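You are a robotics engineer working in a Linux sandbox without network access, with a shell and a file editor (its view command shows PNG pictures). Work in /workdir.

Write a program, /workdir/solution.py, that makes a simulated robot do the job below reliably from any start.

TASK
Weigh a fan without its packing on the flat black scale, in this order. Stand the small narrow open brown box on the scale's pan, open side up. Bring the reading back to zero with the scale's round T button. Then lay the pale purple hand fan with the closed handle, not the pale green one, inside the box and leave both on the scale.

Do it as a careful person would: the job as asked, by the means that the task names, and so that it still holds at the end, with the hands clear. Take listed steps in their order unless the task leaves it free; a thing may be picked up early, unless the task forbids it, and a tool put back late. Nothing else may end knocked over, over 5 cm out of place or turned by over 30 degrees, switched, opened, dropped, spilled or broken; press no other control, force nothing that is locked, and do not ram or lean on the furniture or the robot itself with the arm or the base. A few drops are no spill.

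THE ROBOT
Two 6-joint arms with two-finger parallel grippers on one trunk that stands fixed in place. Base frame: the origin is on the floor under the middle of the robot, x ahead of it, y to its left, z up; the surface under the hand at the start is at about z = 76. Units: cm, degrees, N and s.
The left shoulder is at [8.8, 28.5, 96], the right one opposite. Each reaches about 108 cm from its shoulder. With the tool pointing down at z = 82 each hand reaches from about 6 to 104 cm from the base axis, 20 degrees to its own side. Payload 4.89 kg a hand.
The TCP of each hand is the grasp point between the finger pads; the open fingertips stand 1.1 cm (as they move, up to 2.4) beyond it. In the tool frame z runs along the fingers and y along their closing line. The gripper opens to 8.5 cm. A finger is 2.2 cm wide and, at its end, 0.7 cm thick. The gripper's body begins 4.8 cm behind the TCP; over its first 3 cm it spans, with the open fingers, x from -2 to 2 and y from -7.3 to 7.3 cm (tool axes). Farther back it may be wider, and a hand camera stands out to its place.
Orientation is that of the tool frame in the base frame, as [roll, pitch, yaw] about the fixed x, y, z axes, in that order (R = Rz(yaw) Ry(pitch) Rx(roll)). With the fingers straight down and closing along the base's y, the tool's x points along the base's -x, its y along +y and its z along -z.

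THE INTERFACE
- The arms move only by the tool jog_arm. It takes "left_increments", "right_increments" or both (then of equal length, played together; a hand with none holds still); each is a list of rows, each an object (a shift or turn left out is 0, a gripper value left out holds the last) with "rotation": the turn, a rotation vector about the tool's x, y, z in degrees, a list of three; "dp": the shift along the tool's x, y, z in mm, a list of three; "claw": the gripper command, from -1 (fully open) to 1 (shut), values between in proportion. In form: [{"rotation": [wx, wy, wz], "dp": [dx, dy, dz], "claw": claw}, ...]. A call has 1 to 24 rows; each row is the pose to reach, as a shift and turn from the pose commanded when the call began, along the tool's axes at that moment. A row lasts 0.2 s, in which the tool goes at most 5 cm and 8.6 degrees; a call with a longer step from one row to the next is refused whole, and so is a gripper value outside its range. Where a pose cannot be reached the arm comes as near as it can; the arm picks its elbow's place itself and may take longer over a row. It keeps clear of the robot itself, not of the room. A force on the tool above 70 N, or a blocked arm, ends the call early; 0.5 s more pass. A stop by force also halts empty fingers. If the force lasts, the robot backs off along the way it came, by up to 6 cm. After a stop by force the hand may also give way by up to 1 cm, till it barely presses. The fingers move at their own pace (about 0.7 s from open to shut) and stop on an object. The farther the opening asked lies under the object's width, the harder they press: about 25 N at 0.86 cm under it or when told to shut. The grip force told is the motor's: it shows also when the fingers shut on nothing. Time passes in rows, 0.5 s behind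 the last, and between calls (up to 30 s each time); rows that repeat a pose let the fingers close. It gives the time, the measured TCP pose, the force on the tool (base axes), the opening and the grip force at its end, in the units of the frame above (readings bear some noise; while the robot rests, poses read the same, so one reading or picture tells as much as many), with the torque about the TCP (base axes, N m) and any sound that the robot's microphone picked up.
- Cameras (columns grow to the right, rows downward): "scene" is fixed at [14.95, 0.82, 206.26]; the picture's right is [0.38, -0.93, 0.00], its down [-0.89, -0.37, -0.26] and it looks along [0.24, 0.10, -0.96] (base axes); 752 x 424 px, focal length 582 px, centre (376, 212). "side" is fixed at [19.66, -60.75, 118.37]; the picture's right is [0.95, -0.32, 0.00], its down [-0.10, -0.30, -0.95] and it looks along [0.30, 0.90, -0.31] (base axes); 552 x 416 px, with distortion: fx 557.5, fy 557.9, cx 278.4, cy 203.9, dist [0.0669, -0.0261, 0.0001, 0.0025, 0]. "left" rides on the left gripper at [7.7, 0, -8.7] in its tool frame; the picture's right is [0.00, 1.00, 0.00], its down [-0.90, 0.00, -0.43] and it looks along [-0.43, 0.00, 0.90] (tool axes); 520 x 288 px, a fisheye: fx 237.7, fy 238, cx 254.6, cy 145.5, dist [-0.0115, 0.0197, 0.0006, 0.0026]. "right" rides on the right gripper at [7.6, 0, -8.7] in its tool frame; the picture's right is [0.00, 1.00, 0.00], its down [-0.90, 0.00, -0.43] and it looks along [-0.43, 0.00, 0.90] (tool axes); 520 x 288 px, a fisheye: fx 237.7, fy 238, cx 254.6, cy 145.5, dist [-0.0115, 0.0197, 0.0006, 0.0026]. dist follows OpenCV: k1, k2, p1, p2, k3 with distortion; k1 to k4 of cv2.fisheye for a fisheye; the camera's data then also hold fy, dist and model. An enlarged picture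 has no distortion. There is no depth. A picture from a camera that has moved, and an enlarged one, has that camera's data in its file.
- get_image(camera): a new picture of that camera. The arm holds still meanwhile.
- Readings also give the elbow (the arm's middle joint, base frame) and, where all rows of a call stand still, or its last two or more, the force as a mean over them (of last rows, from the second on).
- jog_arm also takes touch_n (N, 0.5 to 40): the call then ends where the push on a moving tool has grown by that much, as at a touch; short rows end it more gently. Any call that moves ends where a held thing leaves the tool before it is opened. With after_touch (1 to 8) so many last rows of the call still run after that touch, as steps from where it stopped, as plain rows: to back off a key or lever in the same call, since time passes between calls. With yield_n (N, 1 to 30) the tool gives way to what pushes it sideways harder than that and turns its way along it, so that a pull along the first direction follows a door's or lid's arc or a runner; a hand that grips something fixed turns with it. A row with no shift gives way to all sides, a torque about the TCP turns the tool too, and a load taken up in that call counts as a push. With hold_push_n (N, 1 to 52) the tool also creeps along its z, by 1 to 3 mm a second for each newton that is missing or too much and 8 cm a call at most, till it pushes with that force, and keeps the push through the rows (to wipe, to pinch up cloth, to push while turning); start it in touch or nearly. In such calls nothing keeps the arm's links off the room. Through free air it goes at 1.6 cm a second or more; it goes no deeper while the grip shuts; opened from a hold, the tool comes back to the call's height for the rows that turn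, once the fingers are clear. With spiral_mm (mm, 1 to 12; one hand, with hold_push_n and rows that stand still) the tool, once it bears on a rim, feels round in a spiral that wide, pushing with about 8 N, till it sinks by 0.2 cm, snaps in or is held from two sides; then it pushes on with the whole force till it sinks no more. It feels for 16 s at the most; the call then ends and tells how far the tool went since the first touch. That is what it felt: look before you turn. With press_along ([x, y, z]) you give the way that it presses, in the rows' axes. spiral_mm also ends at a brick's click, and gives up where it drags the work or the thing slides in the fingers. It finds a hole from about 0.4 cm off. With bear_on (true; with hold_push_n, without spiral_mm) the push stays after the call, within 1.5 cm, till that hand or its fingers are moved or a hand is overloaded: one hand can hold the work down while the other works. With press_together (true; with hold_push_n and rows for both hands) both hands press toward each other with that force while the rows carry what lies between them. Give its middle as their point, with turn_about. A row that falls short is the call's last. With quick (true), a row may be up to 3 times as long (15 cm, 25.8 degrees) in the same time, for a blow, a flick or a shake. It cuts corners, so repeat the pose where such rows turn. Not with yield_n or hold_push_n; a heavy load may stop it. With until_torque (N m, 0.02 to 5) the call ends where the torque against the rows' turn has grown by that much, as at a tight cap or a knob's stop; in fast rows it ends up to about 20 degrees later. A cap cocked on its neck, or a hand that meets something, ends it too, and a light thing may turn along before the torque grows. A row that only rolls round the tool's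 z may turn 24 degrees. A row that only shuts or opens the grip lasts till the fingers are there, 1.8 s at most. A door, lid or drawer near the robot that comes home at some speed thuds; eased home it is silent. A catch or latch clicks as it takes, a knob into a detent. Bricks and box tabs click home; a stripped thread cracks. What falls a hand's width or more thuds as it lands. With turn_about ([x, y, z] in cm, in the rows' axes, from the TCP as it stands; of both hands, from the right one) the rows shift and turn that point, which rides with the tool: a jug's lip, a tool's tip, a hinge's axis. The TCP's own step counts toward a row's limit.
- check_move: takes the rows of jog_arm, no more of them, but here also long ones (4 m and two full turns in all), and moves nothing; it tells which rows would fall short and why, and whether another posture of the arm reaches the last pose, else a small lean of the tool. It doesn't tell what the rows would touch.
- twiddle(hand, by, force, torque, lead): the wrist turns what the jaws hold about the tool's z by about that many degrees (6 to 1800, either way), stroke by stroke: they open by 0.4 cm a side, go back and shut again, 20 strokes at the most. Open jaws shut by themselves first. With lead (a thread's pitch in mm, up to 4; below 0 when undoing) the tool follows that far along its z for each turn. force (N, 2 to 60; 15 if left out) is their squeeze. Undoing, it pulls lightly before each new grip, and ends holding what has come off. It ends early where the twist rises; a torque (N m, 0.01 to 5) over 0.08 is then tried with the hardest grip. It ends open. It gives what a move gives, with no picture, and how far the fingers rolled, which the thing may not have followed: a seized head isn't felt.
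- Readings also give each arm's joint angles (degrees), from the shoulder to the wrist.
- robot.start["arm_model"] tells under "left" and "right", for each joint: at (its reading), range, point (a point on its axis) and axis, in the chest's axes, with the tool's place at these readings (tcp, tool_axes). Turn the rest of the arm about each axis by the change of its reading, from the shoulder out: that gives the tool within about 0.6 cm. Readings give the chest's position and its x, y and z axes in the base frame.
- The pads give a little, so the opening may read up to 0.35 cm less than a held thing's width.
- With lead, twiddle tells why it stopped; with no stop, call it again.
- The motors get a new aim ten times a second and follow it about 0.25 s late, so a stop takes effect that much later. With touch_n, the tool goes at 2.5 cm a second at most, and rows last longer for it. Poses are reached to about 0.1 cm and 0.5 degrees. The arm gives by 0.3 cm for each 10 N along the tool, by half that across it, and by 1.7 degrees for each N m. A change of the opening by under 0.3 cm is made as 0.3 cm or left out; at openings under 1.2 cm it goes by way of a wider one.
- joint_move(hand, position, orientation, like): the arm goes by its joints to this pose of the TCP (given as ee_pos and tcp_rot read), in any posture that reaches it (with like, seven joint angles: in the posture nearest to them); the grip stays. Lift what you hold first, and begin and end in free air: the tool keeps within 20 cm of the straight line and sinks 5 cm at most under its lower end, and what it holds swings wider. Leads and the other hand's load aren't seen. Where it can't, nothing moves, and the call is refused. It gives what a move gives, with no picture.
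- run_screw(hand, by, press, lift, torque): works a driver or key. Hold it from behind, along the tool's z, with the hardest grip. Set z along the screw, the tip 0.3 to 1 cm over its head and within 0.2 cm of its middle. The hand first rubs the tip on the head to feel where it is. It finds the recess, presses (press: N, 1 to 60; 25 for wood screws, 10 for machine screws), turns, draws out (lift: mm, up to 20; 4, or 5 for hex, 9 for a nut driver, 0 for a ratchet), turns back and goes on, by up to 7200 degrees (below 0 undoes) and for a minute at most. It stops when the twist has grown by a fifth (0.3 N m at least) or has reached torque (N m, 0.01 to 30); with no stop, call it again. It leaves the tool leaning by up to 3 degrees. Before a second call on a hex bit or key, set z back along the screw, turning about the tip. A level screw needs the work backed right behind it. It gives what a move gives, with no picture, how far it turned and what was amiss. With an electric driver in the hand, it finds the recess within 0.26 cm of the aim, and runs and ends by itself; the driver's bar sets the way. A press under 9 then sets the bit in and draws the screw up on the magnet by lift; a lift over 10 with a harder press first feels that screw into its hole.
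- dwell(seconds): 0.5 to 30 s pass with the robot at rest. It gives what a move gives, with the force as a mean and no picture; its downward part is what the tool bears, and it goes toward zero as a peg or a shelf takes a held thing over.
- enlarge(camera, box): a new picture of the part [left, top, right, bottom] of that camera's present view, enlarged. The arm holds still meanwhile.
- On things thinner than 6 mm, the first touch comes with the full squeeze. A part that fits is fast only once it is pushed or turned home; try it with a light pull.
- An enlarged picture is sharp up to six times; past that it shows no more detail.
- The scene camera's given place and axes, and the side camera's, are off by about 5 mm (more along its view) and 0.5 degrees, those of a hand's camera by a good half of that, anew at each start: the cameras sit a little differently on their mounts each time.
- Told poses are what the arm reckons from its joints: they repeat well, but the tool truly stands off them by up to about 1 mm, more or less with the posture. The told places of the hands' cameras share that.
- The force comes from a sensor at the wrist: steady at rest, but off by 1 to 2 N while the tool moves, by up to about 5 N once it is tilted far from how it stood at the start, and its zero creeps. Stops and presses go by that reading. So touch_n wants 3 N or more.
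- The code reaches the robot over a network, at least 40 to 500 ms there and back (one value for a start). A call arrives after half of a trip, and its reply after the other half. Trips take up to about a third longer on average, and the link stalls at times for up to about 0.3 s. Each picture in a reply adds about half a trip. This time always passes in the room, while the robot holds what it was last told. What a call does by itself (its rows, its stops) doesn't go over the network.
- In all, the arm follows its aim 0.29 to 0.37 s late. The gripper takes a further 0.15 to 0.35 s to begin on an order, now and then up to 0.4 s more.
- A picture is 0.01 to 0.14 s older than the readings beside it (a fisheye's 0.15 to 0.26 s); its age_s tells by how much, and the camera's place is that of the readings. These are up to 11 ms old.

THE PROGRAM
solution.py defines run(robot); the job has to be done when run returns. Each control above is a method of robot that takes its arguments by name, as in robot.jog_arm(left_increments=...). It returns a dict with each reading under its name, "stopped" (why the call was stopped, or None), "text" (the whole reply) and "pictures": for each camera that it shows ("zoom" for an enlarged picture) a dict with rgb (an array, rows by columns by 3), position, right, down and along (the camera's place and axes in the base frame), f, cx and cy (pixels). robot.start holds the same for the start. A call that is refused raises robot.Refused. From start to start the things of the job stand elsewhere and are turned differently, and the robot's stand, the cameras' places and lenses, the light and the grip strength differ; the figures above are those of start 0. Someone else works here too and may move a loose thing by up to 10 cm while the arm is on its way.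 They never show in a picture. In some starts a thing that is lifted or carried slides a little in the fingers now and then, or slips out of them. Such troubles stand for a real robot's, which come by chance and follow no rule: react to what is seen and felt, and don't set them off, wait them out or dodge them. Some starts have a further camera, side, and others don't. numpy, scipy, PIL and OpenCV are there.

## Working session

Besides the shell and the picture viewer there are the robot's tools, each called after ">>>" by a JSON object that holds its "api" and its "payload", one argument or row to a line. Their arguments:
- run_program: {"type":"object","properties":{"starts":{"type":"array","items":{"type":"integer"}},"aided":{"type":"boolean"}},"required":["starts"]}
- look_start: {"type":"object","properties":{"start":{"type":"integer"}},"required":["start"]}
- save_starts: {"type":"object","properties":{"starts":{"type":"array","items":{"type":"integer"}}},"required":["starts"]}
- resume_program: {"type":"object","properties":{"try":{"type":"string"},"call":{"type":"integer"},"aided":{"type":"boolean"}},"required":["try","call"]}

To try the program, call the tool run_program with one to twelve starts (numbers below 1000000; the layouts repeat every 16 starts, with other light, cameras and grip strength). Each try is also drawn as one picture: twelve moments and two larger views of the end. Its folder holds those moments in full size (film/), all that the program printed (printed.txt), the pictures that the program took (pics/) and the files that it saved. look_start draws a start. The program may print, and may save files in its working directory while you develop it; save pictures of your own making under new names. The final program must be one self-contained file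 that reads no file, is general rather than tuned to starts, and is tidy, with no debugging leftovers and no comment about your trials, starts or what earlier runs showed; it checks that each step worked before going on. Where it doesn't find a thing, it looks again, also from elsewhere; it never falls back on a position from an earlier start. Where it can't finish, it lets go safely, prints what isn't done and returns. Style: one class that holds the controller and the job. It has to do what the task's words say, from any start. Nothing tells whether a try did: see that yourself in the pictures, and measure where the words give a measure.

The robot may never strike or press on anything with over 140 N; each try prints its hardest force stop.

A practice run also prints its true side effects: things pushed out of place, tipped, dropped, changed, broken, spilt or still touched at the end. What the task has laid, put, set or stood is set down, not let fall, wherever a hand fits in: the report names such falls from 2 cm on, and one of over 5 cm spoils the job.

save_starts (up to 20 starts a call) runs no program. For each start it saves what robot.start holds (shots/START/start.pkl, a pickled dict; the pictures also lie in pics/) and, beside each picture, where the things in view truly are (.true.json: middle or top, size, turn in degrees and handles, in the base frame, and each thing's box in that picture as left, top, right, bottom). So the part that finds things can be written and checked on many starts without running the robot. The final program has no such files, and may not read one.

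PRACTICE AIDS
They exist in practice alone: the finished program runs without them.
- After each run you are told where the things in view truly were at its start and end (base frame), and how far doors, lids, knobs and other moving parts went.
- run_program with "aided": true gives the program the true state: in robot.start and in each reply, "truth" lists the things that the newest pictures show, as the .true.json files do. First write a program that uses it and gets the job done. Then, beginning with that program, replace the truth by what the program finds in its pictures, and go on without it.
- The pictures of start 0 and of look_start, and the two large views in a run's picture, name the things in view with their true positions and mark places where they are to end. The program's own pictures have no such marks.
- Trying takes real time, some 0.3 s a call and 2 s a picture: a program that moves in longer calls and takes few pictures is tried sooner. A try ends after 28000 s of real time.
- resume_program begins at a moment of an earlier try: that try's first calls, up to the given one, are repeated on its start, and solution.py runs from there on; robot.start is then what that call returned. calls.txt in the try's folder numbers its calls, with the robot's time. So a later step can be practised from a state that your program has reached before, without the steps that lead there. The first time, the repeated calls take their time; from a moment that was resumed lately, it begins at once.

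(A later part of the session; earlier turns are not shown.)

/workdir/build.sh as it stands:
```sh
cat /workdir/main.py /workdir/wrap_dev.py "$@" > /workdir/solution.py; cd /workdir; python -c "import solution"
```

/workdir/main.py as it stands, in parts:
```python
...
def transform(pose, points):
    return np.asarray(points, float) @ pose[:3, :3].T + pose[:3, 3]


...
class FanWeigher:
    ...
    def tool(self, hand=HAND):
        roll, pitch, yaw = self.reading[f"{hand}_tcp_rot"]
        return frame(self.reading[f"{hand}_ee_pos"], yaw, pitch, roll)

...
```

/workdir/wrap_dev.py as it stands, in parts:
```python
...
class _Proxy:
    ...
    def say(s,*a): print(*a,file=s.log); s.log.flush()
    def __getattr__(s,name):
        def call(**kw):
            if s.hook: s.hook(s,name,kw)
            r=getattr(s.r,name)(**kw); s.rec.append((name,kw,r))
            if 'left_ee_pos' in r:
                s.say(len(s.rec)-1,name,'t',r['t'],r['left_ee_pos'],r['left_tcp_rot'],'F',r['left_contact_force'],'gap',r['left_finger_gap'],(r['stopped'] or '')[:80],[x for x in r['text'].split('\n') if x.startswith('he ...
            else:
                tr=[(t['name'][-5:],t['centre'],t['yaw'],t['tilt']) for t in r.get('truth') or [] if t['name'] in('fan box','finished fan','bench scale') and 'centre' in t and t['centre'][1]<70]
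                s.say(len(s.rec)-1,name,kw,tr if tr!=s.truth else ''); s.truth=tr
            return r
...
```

View /workdir/start0/pics/000_scene.png

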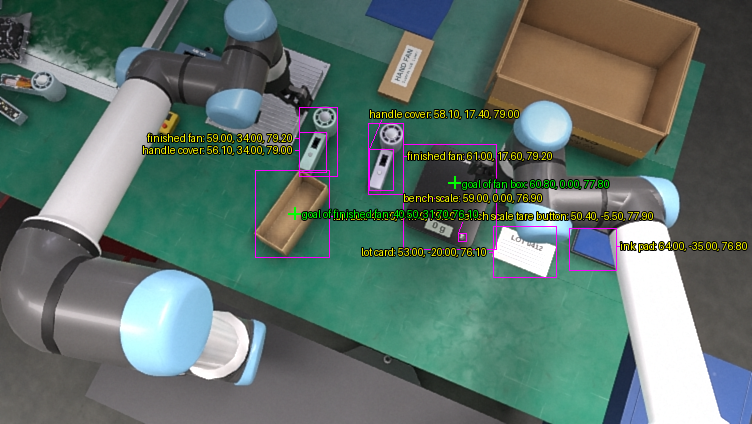

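View /workdir/runs/013_start107/film.png

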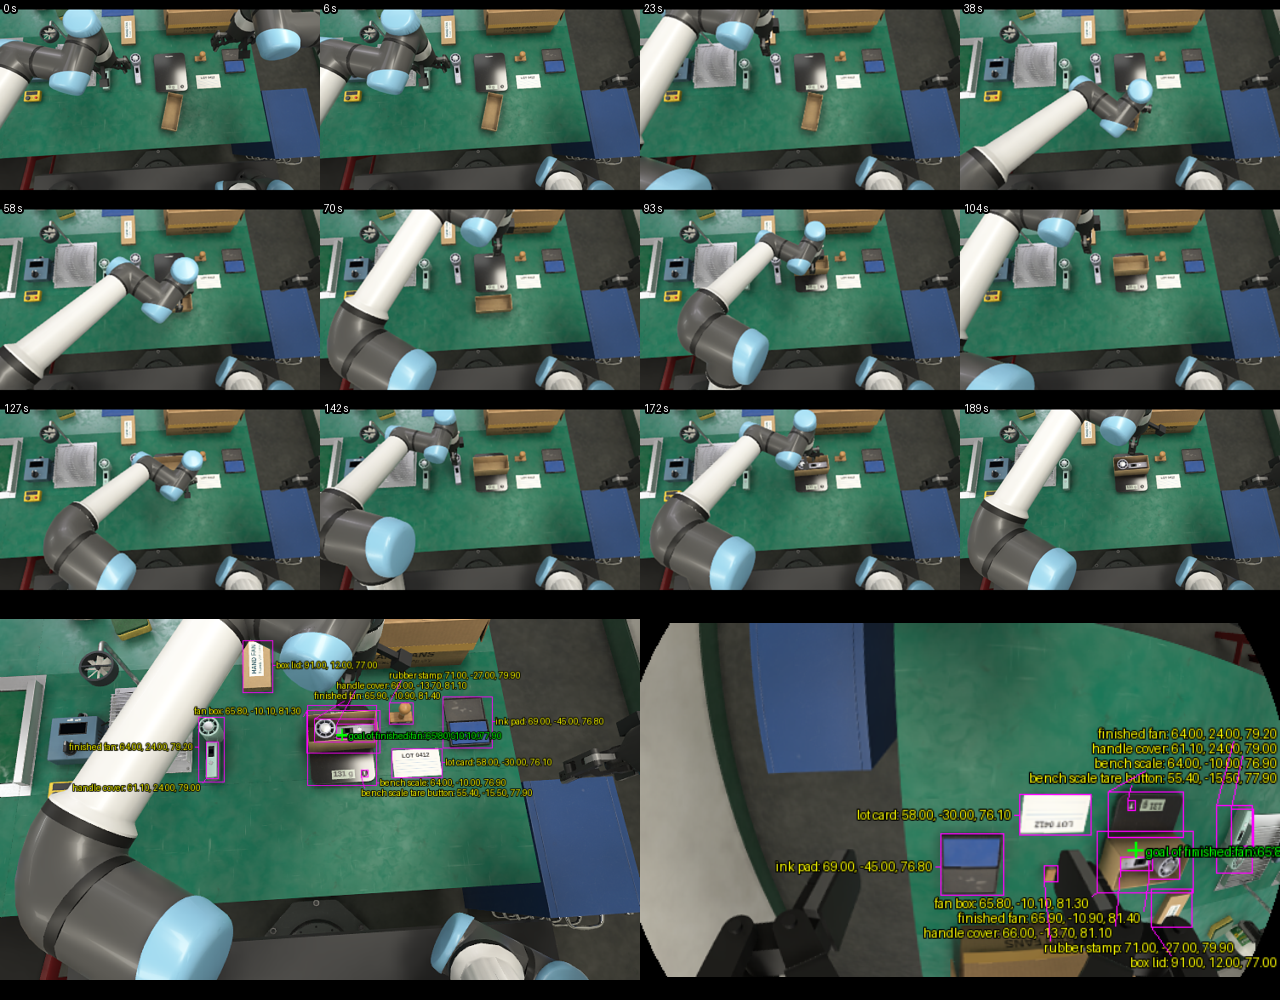

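```bash
cd /workdir && cut -c1-210 runs/013_start107/log.txt | grep -v "get_image\|enlarge" | sed -n 1,130p
```

```text
1 jog_arm t 1.4 [54.27, 14.09, 106.03] [-179.9, 0.0, -180.0] F [0.6, 0.1, 0.3] gap 8.52  
2 jog_arm t 2.9 [54.26, 14.09, 106.02] [-179.9, 0.0, -180.0] F [0.6, 0.4, 0.3] gap 8.52  
3 jog_arm t 5.6 [54.26, 14.07, 106.02] [-179.9, 0.0, -180.0] F [0.1, 0.6, 0.6] gap 8.52  
5 jog_arm t 9.2 [63.34, -9.68, 105.93] [-180.0, 0.0, -180.0] F [-0.4, 1.2, 1.7] gap 8.52  
   >> settle [pic scale <64.01 -10.30 76.31 y-179.9 t0> 1] -> [1.00 <64.05 -10.21 76.28 y-179.9 t0>]  0.0s
   >> find_button [<64.05 -10.21 76.28 y0.1 t0>] -> [0.95 [ 55.46 -15.71  78.38]]  0.0s
9 jog_arm t 13.0 [64.02, -10.2, 106.04] [-179.9, 0.0, -165.2] F [-0.1, -0.1, 1.9] gap 8.52  
12 jog_arm t 18.2 [64.1, -10.22, 106.0] [179.9, -0.1, 85.3] F [0.0, -0.1, 1.0] gap 8.52  
   >> calibrate [] -> None [0.05 0.18 0.18] 0.1s
15 jog_arm t 22.1 [65.19, 8.02, 105.99] [179.9, -0.2, 89.7] F [0.5, -0.2, -0.1] gap 8.52  
   >> settle [pic purple fan <71.06 8.00 76.00 y-176.0 t0> 1] -> [0.95 <71.08 7.95 76.00 y-175.9 t0>]  0.0s
18 jog_arm t 26.9 [41.52, -8.86, 106.16] [-179.6, 0.1, 90.2] F [-0.4, 0.3, -0.1] gap 8.52  
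   >> settle [pic box <41.95 -9.14 76.00 y-15.1 t0> 1] -> [0.99 <41.93 -9.10 76.00 y-15.1 t0>]  0.0s
21 jog_arm t 30.6 [64.06, -10.21, 106.07] [-180.0, 0.1, 90.2] F [-0.1, 0.0, 0.3] gap 8.52  
   >> settle [pic scale <64.01 -9.97 76.00 y-179.8 t0> 1] -> [1.00 <64.00 -10.02 76.00 y-179.9 t0>]  0.0s
   >> find_button [<64.00 -10.02 76.00 y0.1 t0>] -> [0.93 [ 55.37 -15.55  78.1 ]]  0.0s
25 jog_arm t 35.6 [41.89, -8.98, 105.94] [-180.0, 0.2, 164.8] F [0.5, 0.2, 0.7] gap 8.52  
26 jog_arm t 37.9 [41.92, -9.07, 88.02] [179.9, -0.1, 164.8] F [-0.1, 0.5, 1.3] gap 8.52  
   >> confirm [box] -> <41.91 -8.95 76.00 y-15.1 t0> 0.90 0.0s
28 jog_arm t 39.9 [41.9, -8.98, 85.0] [179.9, -0.1, 164.8] F [0.0, 0.7, 1.5] gap 8.52  
29 jog_arm t 42.9 [41.99, -9.01, 81.03] [179.9, -0.1, 164.8] F [0.5, -0.3, 0.8] gap 8.52  
30 jog_arm t 45.9 [41.99, -9.0, 81.03] [-179.8, 0.0, 164.8] F [0.6, 0.6, 1.4] gap 7.28  
   >> pick [box] -> None  0.1s
31 jog_arm t 47.8 [41.92, -8.95, 89.27] [-179.7, 0.0, 164.8] F [-1.0, -0.5, 0.5] gap 7.28  
32 jog_arm t 51.3 [45.85, -10.01, 89.27] [179.9, -0.1, 90.6] F [-0.3, -0.1, 0.7] gap 6.6 stopped in row 13 (left hand): the held thing left the tool; the commanded pose  
33 jog_arm t 53.0 [45.85, -10.02, 89.27] [179.9, -0.1, 90.7] F [-0.2, -0.2, 0.9] gap 7.08  
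34 jog_arm t 56.1 [45.82, -10.01, 94.29] [179.9, -0.1, 90.7] F [0.0, -0.8, 0.7] gap 7.08  
35 jog_arm t 58.0 [45.83, -10.01, 94.29] [179.9, -0.1, 90.7] F [-0.3, -0.9, 0.3] gap 8.47  
36 jog_arm t 59.9 [45.82, -9.97, 105.99] [179.9, -0.1, 90.7] F [0.1, -0.2, 0.7] gap 8.47  
37 jog_arm t 62.6 [66.11, 7.53, 105.99] [180.0, 0.1, 90.1] F [0.2, 0.3, 1.3] gap 8.47  
   >> settle [pic purple fan <71.05 7.97 76.00 y-176.0 t0> 1] -> [0.98 <71.06 7.93 76.00 y-175.9 t0>]  0.0s
40 jog_arm t 66.7 [45.71, -9.96, 105.97] [180.0, 0.1, 90.1] F [0.7, -0.5, 0.7] gap 8.47  
   >> settle [pic box <45.85 -9.92 76.00 y-89.5 t0> 1] -> [1.00 <45.87 -9.94 76.00 y-89.4 t0>]  0.0s
43 jog_arm t 70.2 [64.06, -10.07, 106.0] [-179.9, 0.0, 89.6] F [-0.1, 0.3, 0.7] gap 8.47  
   >> settle [pic scale <63.99 -9.95 76.00 y180.0 t0> 1] -> [1.00 <64.00 -10.00 76.00 y-179.9 t0>]  0.0s
   >> find_button [<64.00 -10.00 76.00 y0.1 t0>] -> [0.92 [ 55.37 -15.53  78.1 ]]  0.0s
47 jog_arm t 74.2 [45.83, -9.96, 105.96] [180.0, 0.0, 90.7] F [-0.2, -0.1, 0.7] gap 8.47  
48 jog_arm t 76.5 [45.93, -9.94, 88.03] [180.0, 0.0, 90.7] F [0.9, -0.4, 0.7] gap 8.47  
   >> confirm [box] -> <45.90 -9.95 76.00 y-89.4 t0> 1.00 0.0s
50 jog_arm t 78.5 [45.94, -9.94, 84.99] [180.0, 0.0, 90.7] F [0.3, -0.4, 0.7] gap 8.47  
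51 jog_arm t 81.4 [45.94, -9.94, 81.05] [180.0, 0.0, 90.7] F [0.0, 0.1, 1.0] gap 8.47  
52 jog_arm t 83.3 [45.91, -9.96, 81.11] [180.0, 0.0, 90.2] F [0.2, 0.7, 3.3] gap 7.28  
   >> pick [box] -> None  0.1s
53 jog_arm t 85.2 [45.91, -9.9, 89.18] [180.0, 0.0, 90.2] F [-0.3, -0.3, -0.3] gap 7.28  
54 jog_arm t 87.5 [65.75, -10.01, 89.37] [180.0, 0.0, 90.2] F [-0.8, 0.0, 1.0] gap 7.28  
55 jog_arm t 93.2 [65.81, -9.96, 82.9] [180.0, 0.1, 90.2] F [0.3, 1.1, 1.0] gap 7.28 stopped in row 24 (left hand): the force on the tool changed by as much as was a 
   >> lower [<65.80 -9.99 82.80 y-89.9 t180>] -> 0.10  0.0s
56 jog_arm t 95.1 [65.81, -9.96, 82.9] [180.0, 0.1, 90.2] F [-0.1, 1.1, 0.7] gap 8.47  
57 jog_arm t 98.3 [65.78, -9.94, 87.92] [180.0, 0.1, 90.2] F [0.3, 0.3, -0.1] gap 8.47  
58 jog_arm t 99.8 [65.78, -9.94, 87.92] [180.0, 0.1, 90.2] F [0.8, 0.4, -0.3] gap 8.47  
59 jog_arm t 102.1 [65.75, -10.06, 105.96] [180.0, 0.1, 90.2] F [0.0, 0.6, 1.0] gap 8.47  
60 jog_arm t 104.4 [66.05, 7.56, 106.17] [179.9, -0.3, 90.1] F [0.7, -0.2, 0.6] gap 8.47  
   >> settle [pic purple fan <71.06 7.99 76.00 y-175.8 t0> 1] -> [0.99 <71.07 7.94 76.00 y-175.9 t0>]  0.0s
63 jog_arm t 108.1 [65.77, -9.98, 105.96] [180.0, 0.0, 89.7] F [-1.3, 0.5, 1.3] gap 8.47  
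   >> settle [pic box <65.80 -9.94 77.80 y90.5 t0> 1] -> [1.00 <65.81 -9.98 77.80 y90.5 t0>]  0.0s
66 jog_arm t 110.7 [64.0, -9.93, 105.92] [180.0, 0.0, 90.2] F [0.5, 0.6, 0.5] gap 8.47  
   >> settle [pic scale <64.05 -9.97 76.00 y-179.9 t0> 1] -> [1.00 <64.03 -10.02 76.00 y-179.9 t0>]  0.0s
   >> find_button [<64.03 -10.02 76.00 y0.1 t0>] -> [0.92 [ 55.4  -15.56  78.1 ]]  0.0s
70 jog_arm t 116.1 [55.41, -15.57, 106.1] [180.0, 0.1, 179.8] F [-0.2, 0.8, 0.6] gap 8.47  
71 jog_arm t 118.4 [55.36, -15.6, 88.39] [180.0, 0.0, -179.7] F [0.0, 0.5, 0.3] gap 8.47  
   >> confirm [scale] -> <64.35 -9.90 76.00 y0.6 t0> 0.98 0.0s
73 jog_arm t 121.1 [55.36, -15.59, 88.4] [180.0, 0.0, -179.7] F [0.0, 0.5, 0.4] gap 0.0  
74 jog_arm t 122.8 [55.34, -15.56, 81.98] [180.0, 0.0, -179.7] F [0.1, 0.3, 0.7] gap 0.0  
75 jog_arm t 126.8 [55.37, -15.58, 80.27] [180.0, 0.0, -179.7] F [-0.7, 0.5, 3.0] gap 0.0 stopped in row 16 (left hand): the force on the tool changed by as much as was a ['heard: click']
   >> lower [<55.40 -15.56 80.45 y0.1 t180>] -> -0.18  0.0s
76 jog_arm t 128.7 [55.4, -15.56, 90.39] [-180.0, 0.0, 179.8] F [0.8, 0.3, 1.0] gap 0.0  
77 jog_arm t 131.0 [55.41, -15.56, 90.38] [-180.0, 0.0, 179.8] F [1.0, 0.0, 0.7] gap 8.52  
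   >> glyphs [] -> [True False]  0.0s
80 jog_arm t 134.1 [55.44, -15.52, 106.03] [-180.0, 0.0, 179.8] F [-0.5, 0.3, 0.1] gap 8.52  
81 jog_arm t 137.8 [71.05, 7.92, 105.94] [179.9, 0.2, 94.0] F [0.3, 0.1, 0.4] gap 8.52  
82 jog_arm t 140.2 [71.05, 8.01, 88.84] [180.0, 0.1, 94.0] F [0.3, 0.5, 0.8] gap 8.52  
   >> confirm [purple fan] -> <71.06 7.89 76.00 y-176.0 t0> 0.98 0.1s
84 jog_arm t 142.2 [71.01, 7.91, 85.75] [-179.6, -0.4, 94.0] F [0.3, 0.3, 1.2] gap 8.52  
85 jog_arm t 145.1 [71.11, 7.81, 81.77] [-179.9, 0.1, 94.0] F [0.0, 0.2, 0.9] gap 8.52  
86 jog_arm t 147.2 [71.11, 7.81, 81.79] [-180.0, 0.1, 94.0] F [0.6, 0.4, 0.4] gap 5.35  
   >> pick [purple fan] -> None  0.1s
87 jog_arm t 149.3 [71.06, 7.85, 94.09] [179.8, 0.1, 94.0] F [0.0, 0.6, -0.9] gap 5.35  
   >> fan_in_hand [] -> <0.04 0.02 5.72 y91.8 t180> [0.97 <71.13 7.72 88.37 y-177.8 t3>] 0.1s
89 jog_arm t 153.5 [65.78, -4.94, 94.12] [179.9, 0.1, -177.8] F [0.1, 1.0, -0.1] gap 5.35  
   >> fan_in_hand [] -> <0.09 0.03 5.66 y92.0 t180> [0.96 <65.89 -4.84 88.47 y-89.8 t3>] 0.1s
   >> confirm [box] -> <65.85 -10.00 77.80 y90.9 t0> 0.98 0.0s
91 jog_arm t 155.5 [65.78, -5.01, 94.04] [179.7, 0.1, -176.8] F [-0.7, 0.4, -0.3] gap 5.35  
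92 jog_arm t 159.6 [65.81, -5.06, 87.12] [-179.9, 0.0, -177.3] F [0.3, -0.2, -0.9] gap 5.35  
93 jog_arm t 161.8 [65.86, -6.07, 87.06] [179.9, 0.0, -176.8] F [0.8, 0.2, -1.2] gap 5.35  
94 jog_arm t 165.0 [65.86, -6.08, 84.17] [180.0, 0.0, -176.8] F [0.7, 0.1, 0.9] gap 5.35 stopped in row 12 (left hand): the force on the tool changed by as much as was a 
   >> lower [<65.82 -6.03 83.86 y2.9 t180>] -> 0.31  0.0s
95 jog_arm t 166.9 [65.84, -6.08, 84.17] [-180.0, 0.3, -177.2] F [1.1, 0.9, 1.0] gap 5.83  
96 jog_arm t 170.0 [65.81, -6.04, 89.18] [-180.0, 0.3, -177.2] F [0.6, 0.7, 1.1] gap 5.83  
97 jog_arm t 172.1 [65.81, -6.04, 89.17] [-180.0, 0.3, -177.2] F [0.4, 0.7, 1.1] gap 8.52  
98 jog_arm t 174.4 [65.8, -6.09, 106.0] [-180.0, 0.3, -177.2] F [0.4, 0.3, 0.7] gap 8.52  
99 jog_arm t 176.1 [65.94, -11.08, 105.91] [179.9, -0.1, -179.8] F [-0.2, -0.3, 0.1] gap 8.52  
   >> settle [pic purple fan <65.98 -5.75 78.20 y-87.5 t3> 1] -> [0.76 <66.00 -5.74 78.20 y-88.2 t3>]  0.0s
102 jog_arm t 180.8 [66.08, -10.8, 106.07] [179.8, -0.1, -105.2] F [0.8, 0.3, 0.7] gap 8.52  
   >> settle [pic purple fan <65.76 -5.71 78.20 y-87.8 t0> 1] -> [0.89 <65.71 -5.72 78.20 y-87.7 t0>]  0.0s
105 jog_arm t 183.8 [65.87, -9.98, 105.97] [-179.7, 0.0, -104.8] F [0.0, 0.7, 2.0] gap 8.52  
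   >> settle [pic box <65.82 -10.16 77.80 y91.7 t0> 1] -> [1.00 <65.77 -10.14 77.80 y91.4 t0>]  0.0s
108 jog_arm t 186.4 [64.42, -9.88, 106.03] [179.8, -0.1, -105.3] F [0.5, -0.5, 0.4] gap 8.52  
   >> settle [pic scale <64.05 -10.12 76.00 y-179.8 t0> 1] -> [1.00 <64.04 -10.01 76.00 y-179.9 t0>]  0.0s
   >> find_button [<64.04 -10.01 76.00 y0.1 t0>] -> [0.92 [ 55.37 -15.46  78.1 ]]  0.0s
   >> glyphs [] -> [False False False False]  0.0s
```

```bash
cd /workdir && cp main.py old/main_v3.py && python - <<'E'
s=open('wrap_dev.py').read()
s=s.replace("""            if s.hook: s.hook(s,name,kw)
            r=getattr(s.r,name)(**kw); s.rec.append((name,kw,r))
""","""            fake=s.hook(s,name,kw) if s.hook else None
            r=getattr(s.r,name)(**kw)
            if fake: r=dict(r,stopped=fake)
            s.rec.append((name,kw,r))
""")
open('wrap_dev.py','w').write(s)
E
cat > hook_drop.py <<'E'

import random as _rd
class _Stop(BaseException): pass
_st={'done':False}
def _HOOK(p,name,kw):
    w=p.w
    if _st['done']:
        if len(p.rec)>_st['done']+_LIMIT: raise _Stop()
        return
    if name!='jog_arm' or not w.held or w.held['name']!=_WHAT: return
    rows=kw['left_increments']; d=np.array(rows[-1].get('dp',[0,0,0]))/10
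    if norm(d[:2])<5: return
    end=transform(w.tool(),d)
    if norm(end[:2]-w.seen['scale'][:2,3])>10: return
    rnd=_rd.Random(str(p.start['left_ee_pos']))
    k=rnd.choice(_ROWS(len(rows)))
    rows=rows[:k+4]; rows[k]=dict(rows[k],claw=-1)
    kw['left_increments']=rows; _st['done']=len(p.rec); p.say('   ** DROP at row',k,'of',len(rows))
    return 'the held thing left the tool'
_run=run
def run(robot):
    try: _run(robot)
    except _Stop: print('stopped by the hook')
E
cat > cfg.py <<'E'
_WHAT='box'; _LIMIT=45; _ROWS=lambda n:[0,0,1,1,2]
E
sh build.sh hook_drop.py cfg.py && grep -h -B3 "left the tool" runs/0*/log.txt | cut -c1-150
```

```text
 t 12.2 [35.15, -6.35, 81.0] [179.9, -0.3, 92.2] F [-0.1, -0.2, 0.0] T [0.03, -0.02, 0.01] gap 8.53 0.0  []
grip t 13.9 [35.15, -6.36, 81.04] [179.9, -0.3, 92.2] F [-0.3, 0.0, 3.1] T [0.06, 0.0, 0.0] gap 7.33 17.5  []
 t 15.4 [35.09, -6.26, 89.96] [-179.8, 0.0, 92.2] F [-0.6, -0.1, -0.9] T [0.01, -0.08, -0.01] gap 7.33 17.3  []
 t 17.2 [58.28, -5.37, 90.02] [-179.6, 0.1, 90.2] F [0.0, -0.3, 0.0] T [0.02, 0.01, 0.03] gap 6.59 0.1 stopped in row 7 (left hand): the held thing le
05_boxheld [('box', [49.3, -5.8, 79.5], 0.0, 0), ('fan', [66.0, 12.6, 79.2], -176.0, 0), ('scale', [64.0, -5.0, 76.9], -90.0, 0)]
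box carry stopped in row 7 (left hand): the held thing left the tool; the commanded pose is now the measured one [58.28, -5.37, 90.02] ('box', [49.3, 
--
26 jog_arm t 45.5 [44.77, 17.19, 81.04] [-179.7, -0.1, 155.5] F [0.3, -0.5, 2.9] gap 7.29  
   >> pick [box] -> None  0.1s
27 jog_arm t 47.4 [44.75, 17.17, 89.21] [-179.7, -0.1, 155.5] F [0.5, -0.2, -0.6] gap 7.29  
28 jog_arm t 50.0 [50.84, -4.93, 89.31] [-180.0, -0.2, 90.0] F [0.6, -0.5, 0.4] gap 6.6 stopped in row 10 (left hand): the held thing left the tool; t
--
30 jog_arm t 45.9 [41.99, -9.0, 81.03] [-179.8, 0.0, 164.8] F [0.6, 0.6, 1.4] gap 7.28  
   >> pick [box] -> None  0.1s
31 jog_arm t 47.8 [41.92, -8.95, 89.27] [-179.7, 0.0, 164.8] F [-1.0, -0.5, 0.5] gap 7.28  
32 jog_arm t 51.3 [45.85, -10.01, 89.27] [179.9, -0.1, 90.6] F [-0.3, -0.1, 0.7] gap 6.6 stopped in row 13 (left hand): the held thing left the tool; 
```

>>> {"api": "run_program", "payload": {
  "starts": [20,21,22,23,24,25],
  "aided": true
}}

```text
start 20: the program ran to its end; ended at 120 s after 78 calls; force stops 0; side effects: box was dropped, not set down; fan box was let fall 6 cm into its place; picture: runs/014_start20/film.png
truly, at the start (base frame, cm): fan box middle [36.5, 32.0, 79.5], turned -152.0 degrees; bench scale pan top [70.8, -5.0, 77.8], turned -90.0 degrees; bench scale tare button middle [60.4, -10.5, 77.9], slid to -0.0 (shut 0.0, open 0.2); finished fan middle [71.0, 12.6, 79.2], turned -176.0 degrees; fan box top [36.5, 32.0, 76.1], turned -152.0 degrees; green fan power button middle [65.1, 29.0, 79.4], slid to -0.0 (shut 0.0, open 0.1); vane wheel middle [81.0, 48.0, 98.5], turned to 0.0 degrees (shut 0.0, open 360.0); handle cover middle [66.1, 29.0, 79.0], turned 180.0 degrees; bench scale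 middle [69.0, -5.0, 76.9], turned -90.0 degrees; finished fan middle [69.0, 29.0, 79.2], turned 180.0 degrees; lot card middle [63.0, -25.0, 76.1], turned -90.0 degrees; rubber stamp middle [76.0, -22.0, 79.9], turned -90.0 degrees; handle cover middle [68.1, 12.4, 79.0], turned -176.0 degrees; zero key middle [58.8, 64.5, 78.5], slid to -0.0 (shut 0.0, open 0.2); air tester switch middle [70.6, 65.0, 81.1], turned to 0.0 degrees (shut 0.0, open 90.0); count key middle [58.8, 68.6, 78.5], slid to -0.0 (shut 0.0, open 0.2)
truly, at the end (base frame, cm): fan box middle [61.9, -5.2, 81.5], turned -179.0 degrees; bench scale pan top [70.8, -5.0, 77.8], turned -90.0 degrees; bench scale tare button middle [60.4, -10.5, 77.9], slid to -0.0 (shut 0.0, open 0.2); finished fan middle [71.0, 12.6, 79.2], turned -176.0 degrees; fan box top [61.9, -5.2, 78.1], turned -179.0 degrees; vane wheel middle [81.0, 48.0, 98.5], turned to 0.0 degrees (shut 0.0, open 360.0); handle cover middle [66.1, 29.0, 79.0], turned 180.0 degrees; green fan power button middle [65.1, 29.0, 79.4], slid to -0.0 (shut 0.0, open 0.1); finished fan middle [69.0, 29.0, 79.2], turned 180.0 degrees; handle cover middle [68.1, 12.4, 79.0], turned -176.0 degrees; air tester switch middle [70.6, 65.0, 81.1], turned to 0.0 degrees (shut 0.0, open 90.0); box lid middle [96.0, 17.0, 77.0], turned -90.0 degrees; zero key middle [58.8, 64.5, 78.5], slid to -0.0 (shut 0.0, open 0.2)
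truly, parts that move: bench scale tare button slides from 0 (shut) to 2 (open) mm: -0 at the start, -0 to -0 on the way, -0 at the end; green fan power button slides from 0 (shut) to 1 (open) mm: -0 at the start, -0 to -0 on the way, -0 at the end; vane wheel turns from 0 (shut) to 360 (open) degrees: 0 at the start, 0 to 0 on the way, 0 at the end; zero key slides from 0 (shut) to 2 (open) mm: -0 at the start, -0 to -0 on the way, -0 at the end; air tester switch turns from 0 (shut) to 90 (open) degrees: 0 at the start, 0 to 0 on the way, 0 at the end; count key slides from 0 (shut) to 2 (open) mm: -0 at the start, -0 to -0 on the way, -0 at the end; fan impeller turns from 0 (shut) to 360 (open) degrees: -0 at the start, -0 to -0 on the way, 0 at the end; purple fan power button slides from 0 (shut) to 1 (open) mm: -0 at the start, -0 to -0 on the way, -0 at the end
Trouble: the box slipped out of the fingers.
t 119.4 79 calls
stopped by the hook

start 21: the program ran to its end; ended at 127 s after 78 calls; force stops 0; side effects: box was dropped, not set down; fan box was let fall 7 cm into its place; picture: runs/014_start21/film.png
truly, at the start (base frame, cm): fan box middle [39.4, -0.1, 79.5], turned 134.0 degrees; bench scale pan top [65.8, -5.0, 77.8], turned -90.0 degrees; bench scale tare button middle [55.4, -10.5, 77.9], slid to -0.0 (shut 0.0, open 0.2); finished fan middle [66.0, 12.6, 79.2], turned -176.0 degrees; fan box top [39.4, -0.1, 76.1], turned 134.0 degrees; lot card middle [58.0, -25.0, 76.1], turned -90.0 degrees; vane wheel middle [76.0, 48.0, 98.5], turned to 0.0 degrees (shut 0.0, open 360.0); green fan power button middle [60.0, 29.0, 79.4], slid to -0.0 (shut 0.0, open 0.1); handle cover middle [61.1, 29.0, 79.0],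 turned -180.0 degrees; rubber stamp middle [71.0, -22.0, 79.9], turned -90.0 degrees; finished fan middle [64.0, 29.0, 79.2], turned 180.0 degrees; ink pad middle [69.0, -40.0, 76.8], turned -90.0 degrees; purple fan power button middle [62.1, 12.4, 79.4], slid to -0.0 (shut 0.0, open 0.1); handle cover middle [63.1, 12.4, 79.0], turned -176.0 degrees; bench scale middle [64.0, -5.0, 76.9], turned -90.0 degrees; box lid middle [91.0, 17.0, 77.0], turned -90.0 degrees
truly, at the end (base frame, cm): fan box middle [49.2, -5.4, 80.4], turned 1.0 degrees; bench scale pan top [65.8, -5.0, 77.8], turned -90.0 degrees; bench scale tare button middle [55.4, -10.5, 77.9], slid to -0.0 (shut 0.0, open 0.2); finished fan middle [66.0, 12.6, 79.2], turned -176.0 degrees; fan box top [50.1, -5.4, 77.2], turned 1.0 degrees; bench scale middle [64.0, -5.0, 76.9], turned -90.0 degrees; purple fan power button middle [62.1, 12.4, 79.4], slid to -0.0 (shut 0.0, open 0.1); handle cover middle [63.1, 12.4, 79.0], turned -176.0 degrees; rubber stamp middle [71.0, -22.0, 79.9], turned -90.0 degrees; lot card middle [58.0, -25.0, 76.1], turned -90.0 degrees; green fan power button middle [60.0, 29.0, 79.4], slid to -0.0 (shut 0.0, open 0.1); handle cover middle [61.1, 29.0, 79.0], turned -180.0 degrees; finished fan middle [64.0, 29.0, 79.2], turned 180.0 degrees; ink pad middle [69.0, -40.0, 76.8], turned -90.0 degrees
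truly, parts that move: bench scale tare button slides from 0 (shut) to 2 (open) mm: -0 at the start, -0 to -0 on the way, -0 at the end; vane wheel turns from 0 (shut) to 360 (open) degrees: 0 at the start, 0 to 0 on the way, 0 at the end; green fan power button slides from 0 (shut) to 1 (open) mm: -0 at the start, -0 to -0 on the way, -0 at the end; purple fan power button slides from 0 (shut) to 1 (open) mm: -0 at the start, -0 to -0 on the way, -0 at the end; fan impeller turns from 0 (shut) to 360 (open) degrees: -0 at the start, -0 to -0 on the way, -0 at the end; fan impeller turns from 0 (shut) to 360 (open) degrees: -0 at the start, -0 to -0 on the way, -0 at the end; fan impeller turns from 0 (shut) to 360 (open) degrees: 0 at the start, 0 to 0 on the way, 0 at the end
Trouble: the box slipped out of the fingers.
Trouble: the fingers didn't close on the box.
t 125.4 79 calls
stopped by the hook

start 22: the program ran to its end; ended at 103 s after 78 calls; force stops 0; side effects: box was dropped, not set down; fan box was let fall 6 cm into its place; picture: runs/014_start22/film.png
truly, at the start (base frame, cm): fan box middle [44.7, 17.2, 79.5], turned 65.0 degrees; bench scale pan top [70.8, -5.0, 77.8], turned -90.0 degrees; bench scale tare button middle [60.4, -10.5, 77.9], slid to -0.0 (shut 0.0, open 0.2); finished fan middle [71.0, 12.6, 79.2], turned -176.0 degrees; fan box top [44.7, 17.2, 76.1], turned 65.0 degrees; green fan power button middle [65.0, 29.0, 79.4], slid to -0.0 (shut 0.0, open 0.1); handle cover middle [66.1, 29.0, 79.0], turned -180.0 degrees; vane wheel middle [81.0, 48.0, 98.5], turned to 0.0 degrees (shut 0.0, open 360.0); finished fan middle [69.0, 29.0, 79.2], turned 180.0 degrees; purple fan power button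 middle [67.1, 12.4, 79.4], slid to -0.0 (shut 0.0, open 0.1); handle cover middle [68.1, 12.4, 79.0], turned -176.0 degrees; zero key middle [58.8, 64.5, 78.5], slid to -0.0 (shut 0.0, open 0.2); bench scale middle [69.0, -5.0, 76.9], turned -90.0 degrees; air tester switch middle [70.6, 65.0, 81.1], turned to 0.0 degrees (shut 0.0, open 90.0); lot card middle [63.0, -25.0, 76.1], turned -90.0 degrees; tally counter middle [60.0, 67.0, 77.1], turned -90.0 degrees
truly, at the end (base frame, cm): fan box middle [60.9, -4.7, 81.5], turned 1.0 degrees; bench scale pan top [70.8, -5.0, 77.8], turned -90.0 degrees; bench scale tare button middle [60.4, -10.5, 77.9], slid to -0.0 (shut 0.0, open 0.2); finished fan middle [71.0, 12.6, 79.2], turned -176.0 degrees; fan box top [60.9, -4.8, 78.1], turned 1.0 degrees; vane wheel middle [81.0, 48.0, 98.5], turned to 0.0 degrees (shut 0.0, open 360.0); handle cover middle [66.1, 29.0, 79.0], turned -180.0 degrees; green fan power button middle [65.0, 29.0, 79.4], slid to -0.0 (shut 0.0, open 0.1); finished fan middle [69.0, 29.0, 79.2], turned 180.0 degrees; wired board middle [66.2, 29.0, 78.3], turned 180.0 degrees; air tester switch middle [70.6, 65.0, 81.1], turned to 0.0 degrees (shut 0.0, open 90.0); zero key middle [58.8, 64.5, 78.5], slid to -0.0 (shut 0.0, open 0.2); tally counter middle [60.0, 67.0, 77.1], turned -90.0 degrees; count key middle [58.8, 68.6, 78.5], slid to -0.0 (shut 0.0, open 0.2); handle cover middle [68.1, 12.4, 79.0], turned -176.0 degrees; purple fan power button middle [67.1, 12.4, 79.4], slid to -0.0 (shut 0.0, open 0.1)
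truly, parts that move: bench scale tare button slides from 0 (shut) to 2 (open) mm: -0 at the start, -0 to -0 on the way, -0 at the end; green fan power button slides from 0 (shut) to 1 (open) mm: -0 at the start, -0 to -0 on the way, -0 at the end; vane wheel turns from 0 (shut) to 360 (open) degrees: 0 at the start, 0 to 0 on the way, 0 at the end; purple fan power button slides from 0 (shut) to 1 (open) mm: -0 at the start, -0 to -0 on the way, -0 at the end; zero key slides from 0 (shut) to 2 (open) mm: -0 at the start, -0 to -0 on the way, -0 at the end; air tester switch turns from 0 (shut) to 90 (open) degrees: 0 at the start, 0 to 0 on the way, 0 at the end; count key slides from 0 (shut) to 2 (open) mm: -0 at the start, -0 to -0 on the way, -0 at the end; fan impeller turns from 0 (shut) to 360 (open) degrees: -0 at the start, -0 to -0 on the way, 0 at the end
Trouble: the box slipped out of the fingers.
t 102.4 79 calls
stopped by the hook

start 23: the program ran to its end; ended at 122 s after 78 calls; force stops 0; side effects: none; picture: runs/014_start23/film.png
truly, at the start (base frame, cm): fan box middle [34.0, 26.5, 79.5], turned -125.0 degrees; bench scale pan top [65.8, 0.0, 77.8], turned -90.0 degrees; bench scale tare button middle [55.4, -5.5, 77.9], slid to -0.0 (shut 0.0, open 0.2); finished fan middle [66.0, 17.6, 79.2], turned -176.0 degrees; fan box top [34.0, 26.5, 76.1], turned -125.0 degrees; rubber stamp middle [71.0, -17.0, 79.9], turned -90.0 degrees; lot card middle [58.0, -20.0, 76.1], turned -90.0 degrees; vane wheel middle [76.0, 53.0, 98.5], turned to 0.0 degrees (shut 0.0, open 360.0); bench scale middle [64.0, 0.0, 76.9], turned -90.0 degrees; green fan power button middle [60.1, 34.0, 79.4], slid to -0.0 (shut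 0.0, open 0.1); handle cover middle [61.1, 34.0, 79.0], turned 180.0 degrees; finished fan middle [64.0, 34.0, 79.2], turned 180.0 degrees; ink pad middle [69.0, -35.0, 76.8], turned -90.0 degrees; fan impeller middle [69.0, 34.0, 78.3], turned to 0.0 degrees (shut 0.0, open 360.0); purple fan power button middle [62.1, 17.4, 79.4], slid to -0.0 (shut 0.0, open 0.1); handle cover middle [63.1, 17.4, 79.0], turned -176.0 degrees
truly, at the end (base frame, cm): fan box middle [65.7, -0.1, 81.3], turned 180.0 degrees; bench scale pan top [65.8, 0.0, 77.8], turned -90.0 degrees; bench scale tare button middle [55.4, -5.5, 77.9], slid to -0.0 (shut 0.0, open 0.2); finished fan middle [66.0, 17.6, 79.2], turned -176.0 degrees; fan box top [65.7, -0.1, 77.9], turned 180.0 degrees; bench scale middle [64.0, 0.0, 76.9], turned -90.0 degrees; lot card middle [58.0, -20.0, 76.1], turned -90.0 degrees; rubber stamp middle [71.0, -17.0, 79.9], turned -90.0 degrees; purple fan power button middle [62.1, 17.4, 79.4], slid to -0.0 (shut 0.0, open 0.1); handle cover middle [63.1, 17.4, 79.0], turned -176.0 degrees; fan impeller middle [71.0, 18.0, 78.3], turned to -0.0 degrees (shut 0.0, open 360.0); ink pad middle [69.0, -35.0, 76.8], turned -90.0 degrees; green fan power button middle [60.1, 34.0, 79.4], slid to -0.0 (shut 0.0, open 0.1); handle cover middle [61.1, 34.0, 79.0], turned 180.0 degrees; finished fan middle [64.0, 34.0, 79.2], turned 180.0 degrees; fan impeller middle [69.0, 34.0, 78.3], turned to 0.0 degrees (shut 0.0, open 360.0)
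truly, parts that move: bench scale tare button slides from 0 (shut) to 2 (open) mm: -0 at the start, -0 to 1.5 on the way, -0 at the end; vane wheel turns from 0 (shut) to 360 (open) degrees: 0 at the start, 0 to 0 on the way, 0 at the end; green fan power button slides from 0 (shut) to 1 (open) mm: -0 at the start, -0 to -0 on the way, -0 at the end; fan impeller turns from 0 (shut) to 360 (open) degrees: 0 at the start, 0 to 0 on the way, -0 at the end; purple fan power button slides from 0 (shut) to 1 (open) mm: -0 at the start, -0 to -0 on the way, -0 at the end; zero key slides from 0 (shut) to 2 (open) mm: -0 at the start, -0 to -0 on the way, -0 at the end; fan impeller turns from 0 (shut) to 360 (open) degrees: 0 at the start, 0 to 0 on the way, 0 at the end; air tester switch turns from 0 (shut) to 90 (open) degrees: 0 at the start, 0 to 0 on the way, 0 at the end
Trouble: the box slipped out of the fingers.
t 121.9 79 calls
stopped by the hook

start 24: the program ran to its end; ended at 112 s after 78 calls; force stops 0; side effects: box tipped; picture: runs/014_start24/film.png
truly, at the start (base frame, cm): fan box middle [38.4, 27.1, 79.5], turned 66.0 degrees; bench scale pan top [65.8, -10.0, 77.8], turned -90.0 degrees; bench scale tare button middle [55.4, -15.5, 77.9], slid to -0.0 (shut 0.0, open 0.2); finished fan middle [66.0, 7.6, 79.2], turned -176.0 degrees; fan box top [38.4, 27.1, 76.1], turned 66.0 degrees; bench scale middle [64.0, -10.0, 76.9], turned -90.0 degrees; vane wheel middle [76.0, 43.0, 98.5], turned to 0.0 degrees (shut 0.0, open 360.0); purple fan power button middle [62.1, 7.4, 79.4], slid to -0.0 (shut 0.0, open 0.1); handle cover middle [63.1, 7.4, 79.0], turned -176.0 degrees; lot card middle [58.0, -30.0, 76.1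], turned -90.0 degrees; rubber stamp middle [71.0, -27.0, 79.9], turned -90.0 degrees; green fan power button middle [60.1, 24.0, 79.4], slid to -0.0 (shut 0.0, open 0.1); handle cover middle [61.1, 24.0, 79.0], turned 180.0 degrees; finished fan middle [64.0, 24.0, 79.2], turned 180.0 degrees; zero key middle [53.8, 59.5, 78.5], slid to -0.0 (shut 0.0, open 0.2); air tester switch middle [65.6, 60.0, 81.1], turned to 0.0 degrees (shut 0.0, open 90.0)
truly, at the end (base frame, cm): fan box middle [44.7, -2.3, 79.7], turned 4.0 degrees; bench scale pan top [65.8, -10.0, 77.8], turned -90.0 degrees; bench scale tare button middle [55.4, -15.5, 77.9], slid to -0.0 (shut 0.0, open 0.2); finished fan middle [66.0, 7.6, 79.2], turned -176.0 degrees; fan box top [48.0, -2.1, 79.7], turned 4.0 degrees; purple fan power button middle [62.1, 7.4, 79.4], slid to -0.0 (shut 0.0, open 0.1); handle cover middle [63.1, 7.4, 79.0], turned -176.0 degrees; bench scale middle [64.0, -10.0, 76.9], turned -90.0 degrees; green fan power button middle [60.1, 24.0, 79.4], slid to -0.0 (shut 0.0, open 0.1); handle cover middle [61.1, 24.0, 79.0], turned 180.0 degrees; lot card middle [58.0, -30.0, 76.1], turned -90.0 degrees; finished fan middle [64.0, 24.0, 79.2], turned 180.0 degrees; ink pad middle [69.0, -45.0, 76.8], turned -90.0 degrees
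truly, parts that move: bench scale tare button slides from 0 (shut) to 2 (open) mm: -0 at the start, -0 to -0 on the way, -0 at the end; vane wheel turns from 0 (shut) to 360 (open) degrees: 0 at the start, 0 to 0 on the way, 0 at the end; purple fan power button slides from 0 (shut) to 1 (open) mm: -0 at the start, -0 to -0 on the way, -0 at the end; green fan power button slides from 0 (shut) to 1 (open) mm: -0 at the start, -0 to -0 on the way, -0 at the end; zero key slides from 0 (shut) to 2 (open) mm: -0 at the start, -0 to -0 on the way, -0 at the end; air tester switch turns from 0 (shut) to 90 (open) degrees: 0 at the start, 0 to 0 on the way, 0 at the end; count key slides from 0 (shut) to 2 (open) mm: -0 at the start, -0 to -0 on the way, -0 at the end; fan impeller turns from 0 (shut) to 360 (open) degrees: -0 at the start, -0 to -0 on the way, -0 at the end
Trouble: the box slipped out of the fingers.
Trouble: the box isn't where it was seen.
Trouble: the fingers didn't close on the box.
t 111.3 79 calls
stopped by the hook

start 25: the program ran to its end; ended at 117 s after 77 calls; force stops 0; side effects: none; picture: runs/014_start25/film.png
truly, at the start (base frame, cm): fan box middle [37.5, 5.9, 79.5], turned -111.0 degrees; bench scale pan top [65.8, 0.0, 77.8], turned -90.0 degrees; bench scale tare button middle [55.4, -5.5, 77.9], slid to -0.0 (shut 0.0, open 0.2); finished fan middle [66.0, 17.6, 79.2], turned -176.0 degrees; fan box top [37.5, 5.9, 76.1], turned -111.0 degrees; green fan power button middle [60.1, 34.0, 79.4], slid to -0.0 (shut 0.0, open 0.1); rubber stamp middle [71.0, -17.0, 79.9], turned -90.0 degrees; handle cover middle [61.1, 34.0, 79.0], turned 180.0 degrees; finished fan middle [64.0, 34.0, 79.2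], turned 180.0 degrees; ink pad middle [69.0, -35.0, 76.8], turned -90.0 degrees; lot card middle [58.0, -20.0, 76.1], turned -90.0 degrees; purple fan power button middle [62.1, 17.4, 79.4], slid to -0.0 (shut 0.0, open 0.1); handle cover middle [63.1, 17.4, 79.0], turned -176.0 degrees; vane wheel middle [76.0, 53.0, 98.5], turned to 0.0 degrees (shut 0.0, open 360.0); bench scale middle [64.0, 0.0, 76.9], turned -90.0 degrees; shipping carton middle [101.2, -18.5, 85.5], turned -90.0 degrees
truly, at the end (base frame, cm): fan box middle [65.9, -0.2, 81.3], turned -180.0 degrees; bench scale pan top [65.8, 0.0, 77.8], turned -90.0 degrees; bench scale tare button middle [55.4, -5.5, 77.9], slid to -0.0 (shut 0.0, open 0.2); finished fan middle [66.0, 17.6, 79.2], turned -176.0 degrees; fan box top [65.9, -0.2, 77.9], turned -180.0 degrees; bench scale middle [64.0, 0.0, 76.9], turned -90.0 degrees; lot card middle [58.0, -20.0, 76.1], turned -90.0 degrees; rubber stamp middle [71.0, -17.0, 79.9], turned -90.0 degrees; purple fan power button middle [62.1, 17.4, 79.4], slid to -0.0 (shut 0.0, open 0.1); handle cover middle [63.1, 17.4, 79.0], turned -176.0 degrees; ink pad middle [69.0, -35.0, 76.8], turned -90.0 degrees; green fan power button middle [60.1, 34.0, 79.4], slid to -0.0 (shut 0.0, open 0.1); handle cover middle [61.1, 34.0, 79.0], turned 180.0 degrees; finished fan middle [64.0, 34.0, 79.2], turned 180.0 degrees
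truly, parts that move: bench scale tare button slides from 0 (shut) to 2 (open) mm: -0 at the start, -0 to 1.5 on the way, -0 at the end; green fan power button slides from 0 (shut) to 1 (open) mm: -0 at the start, -0 to -0 on the way, -0 at the end; purple fan power button slides from 0 (shut) to 1 (open) mm: -0 at the start, -0 to -0 on the way, -0 at the end; vane wheel turns from 0 (shut) to 360 (open) degrees: 0 at the start, 0 to 0 on the way, 0 at the end; fan impeller turns from 0 (shut) to 360 (open) degrees: -0 at the start, -0 to -0 on the way, -0 at the end; fan impeller turns from 0 (shut) to 360 (open) degrees: -0 at the start, -0 to -0 on the way, -0 at the end; fan impeller turns from 0 (shut) to 360 (open) degrees: 0 at the start, 0 to 0 on the way, 0 at the end
Trouble: the box slipped out of the fingers.
t 116.5 78 calls
stopped by the hook
```

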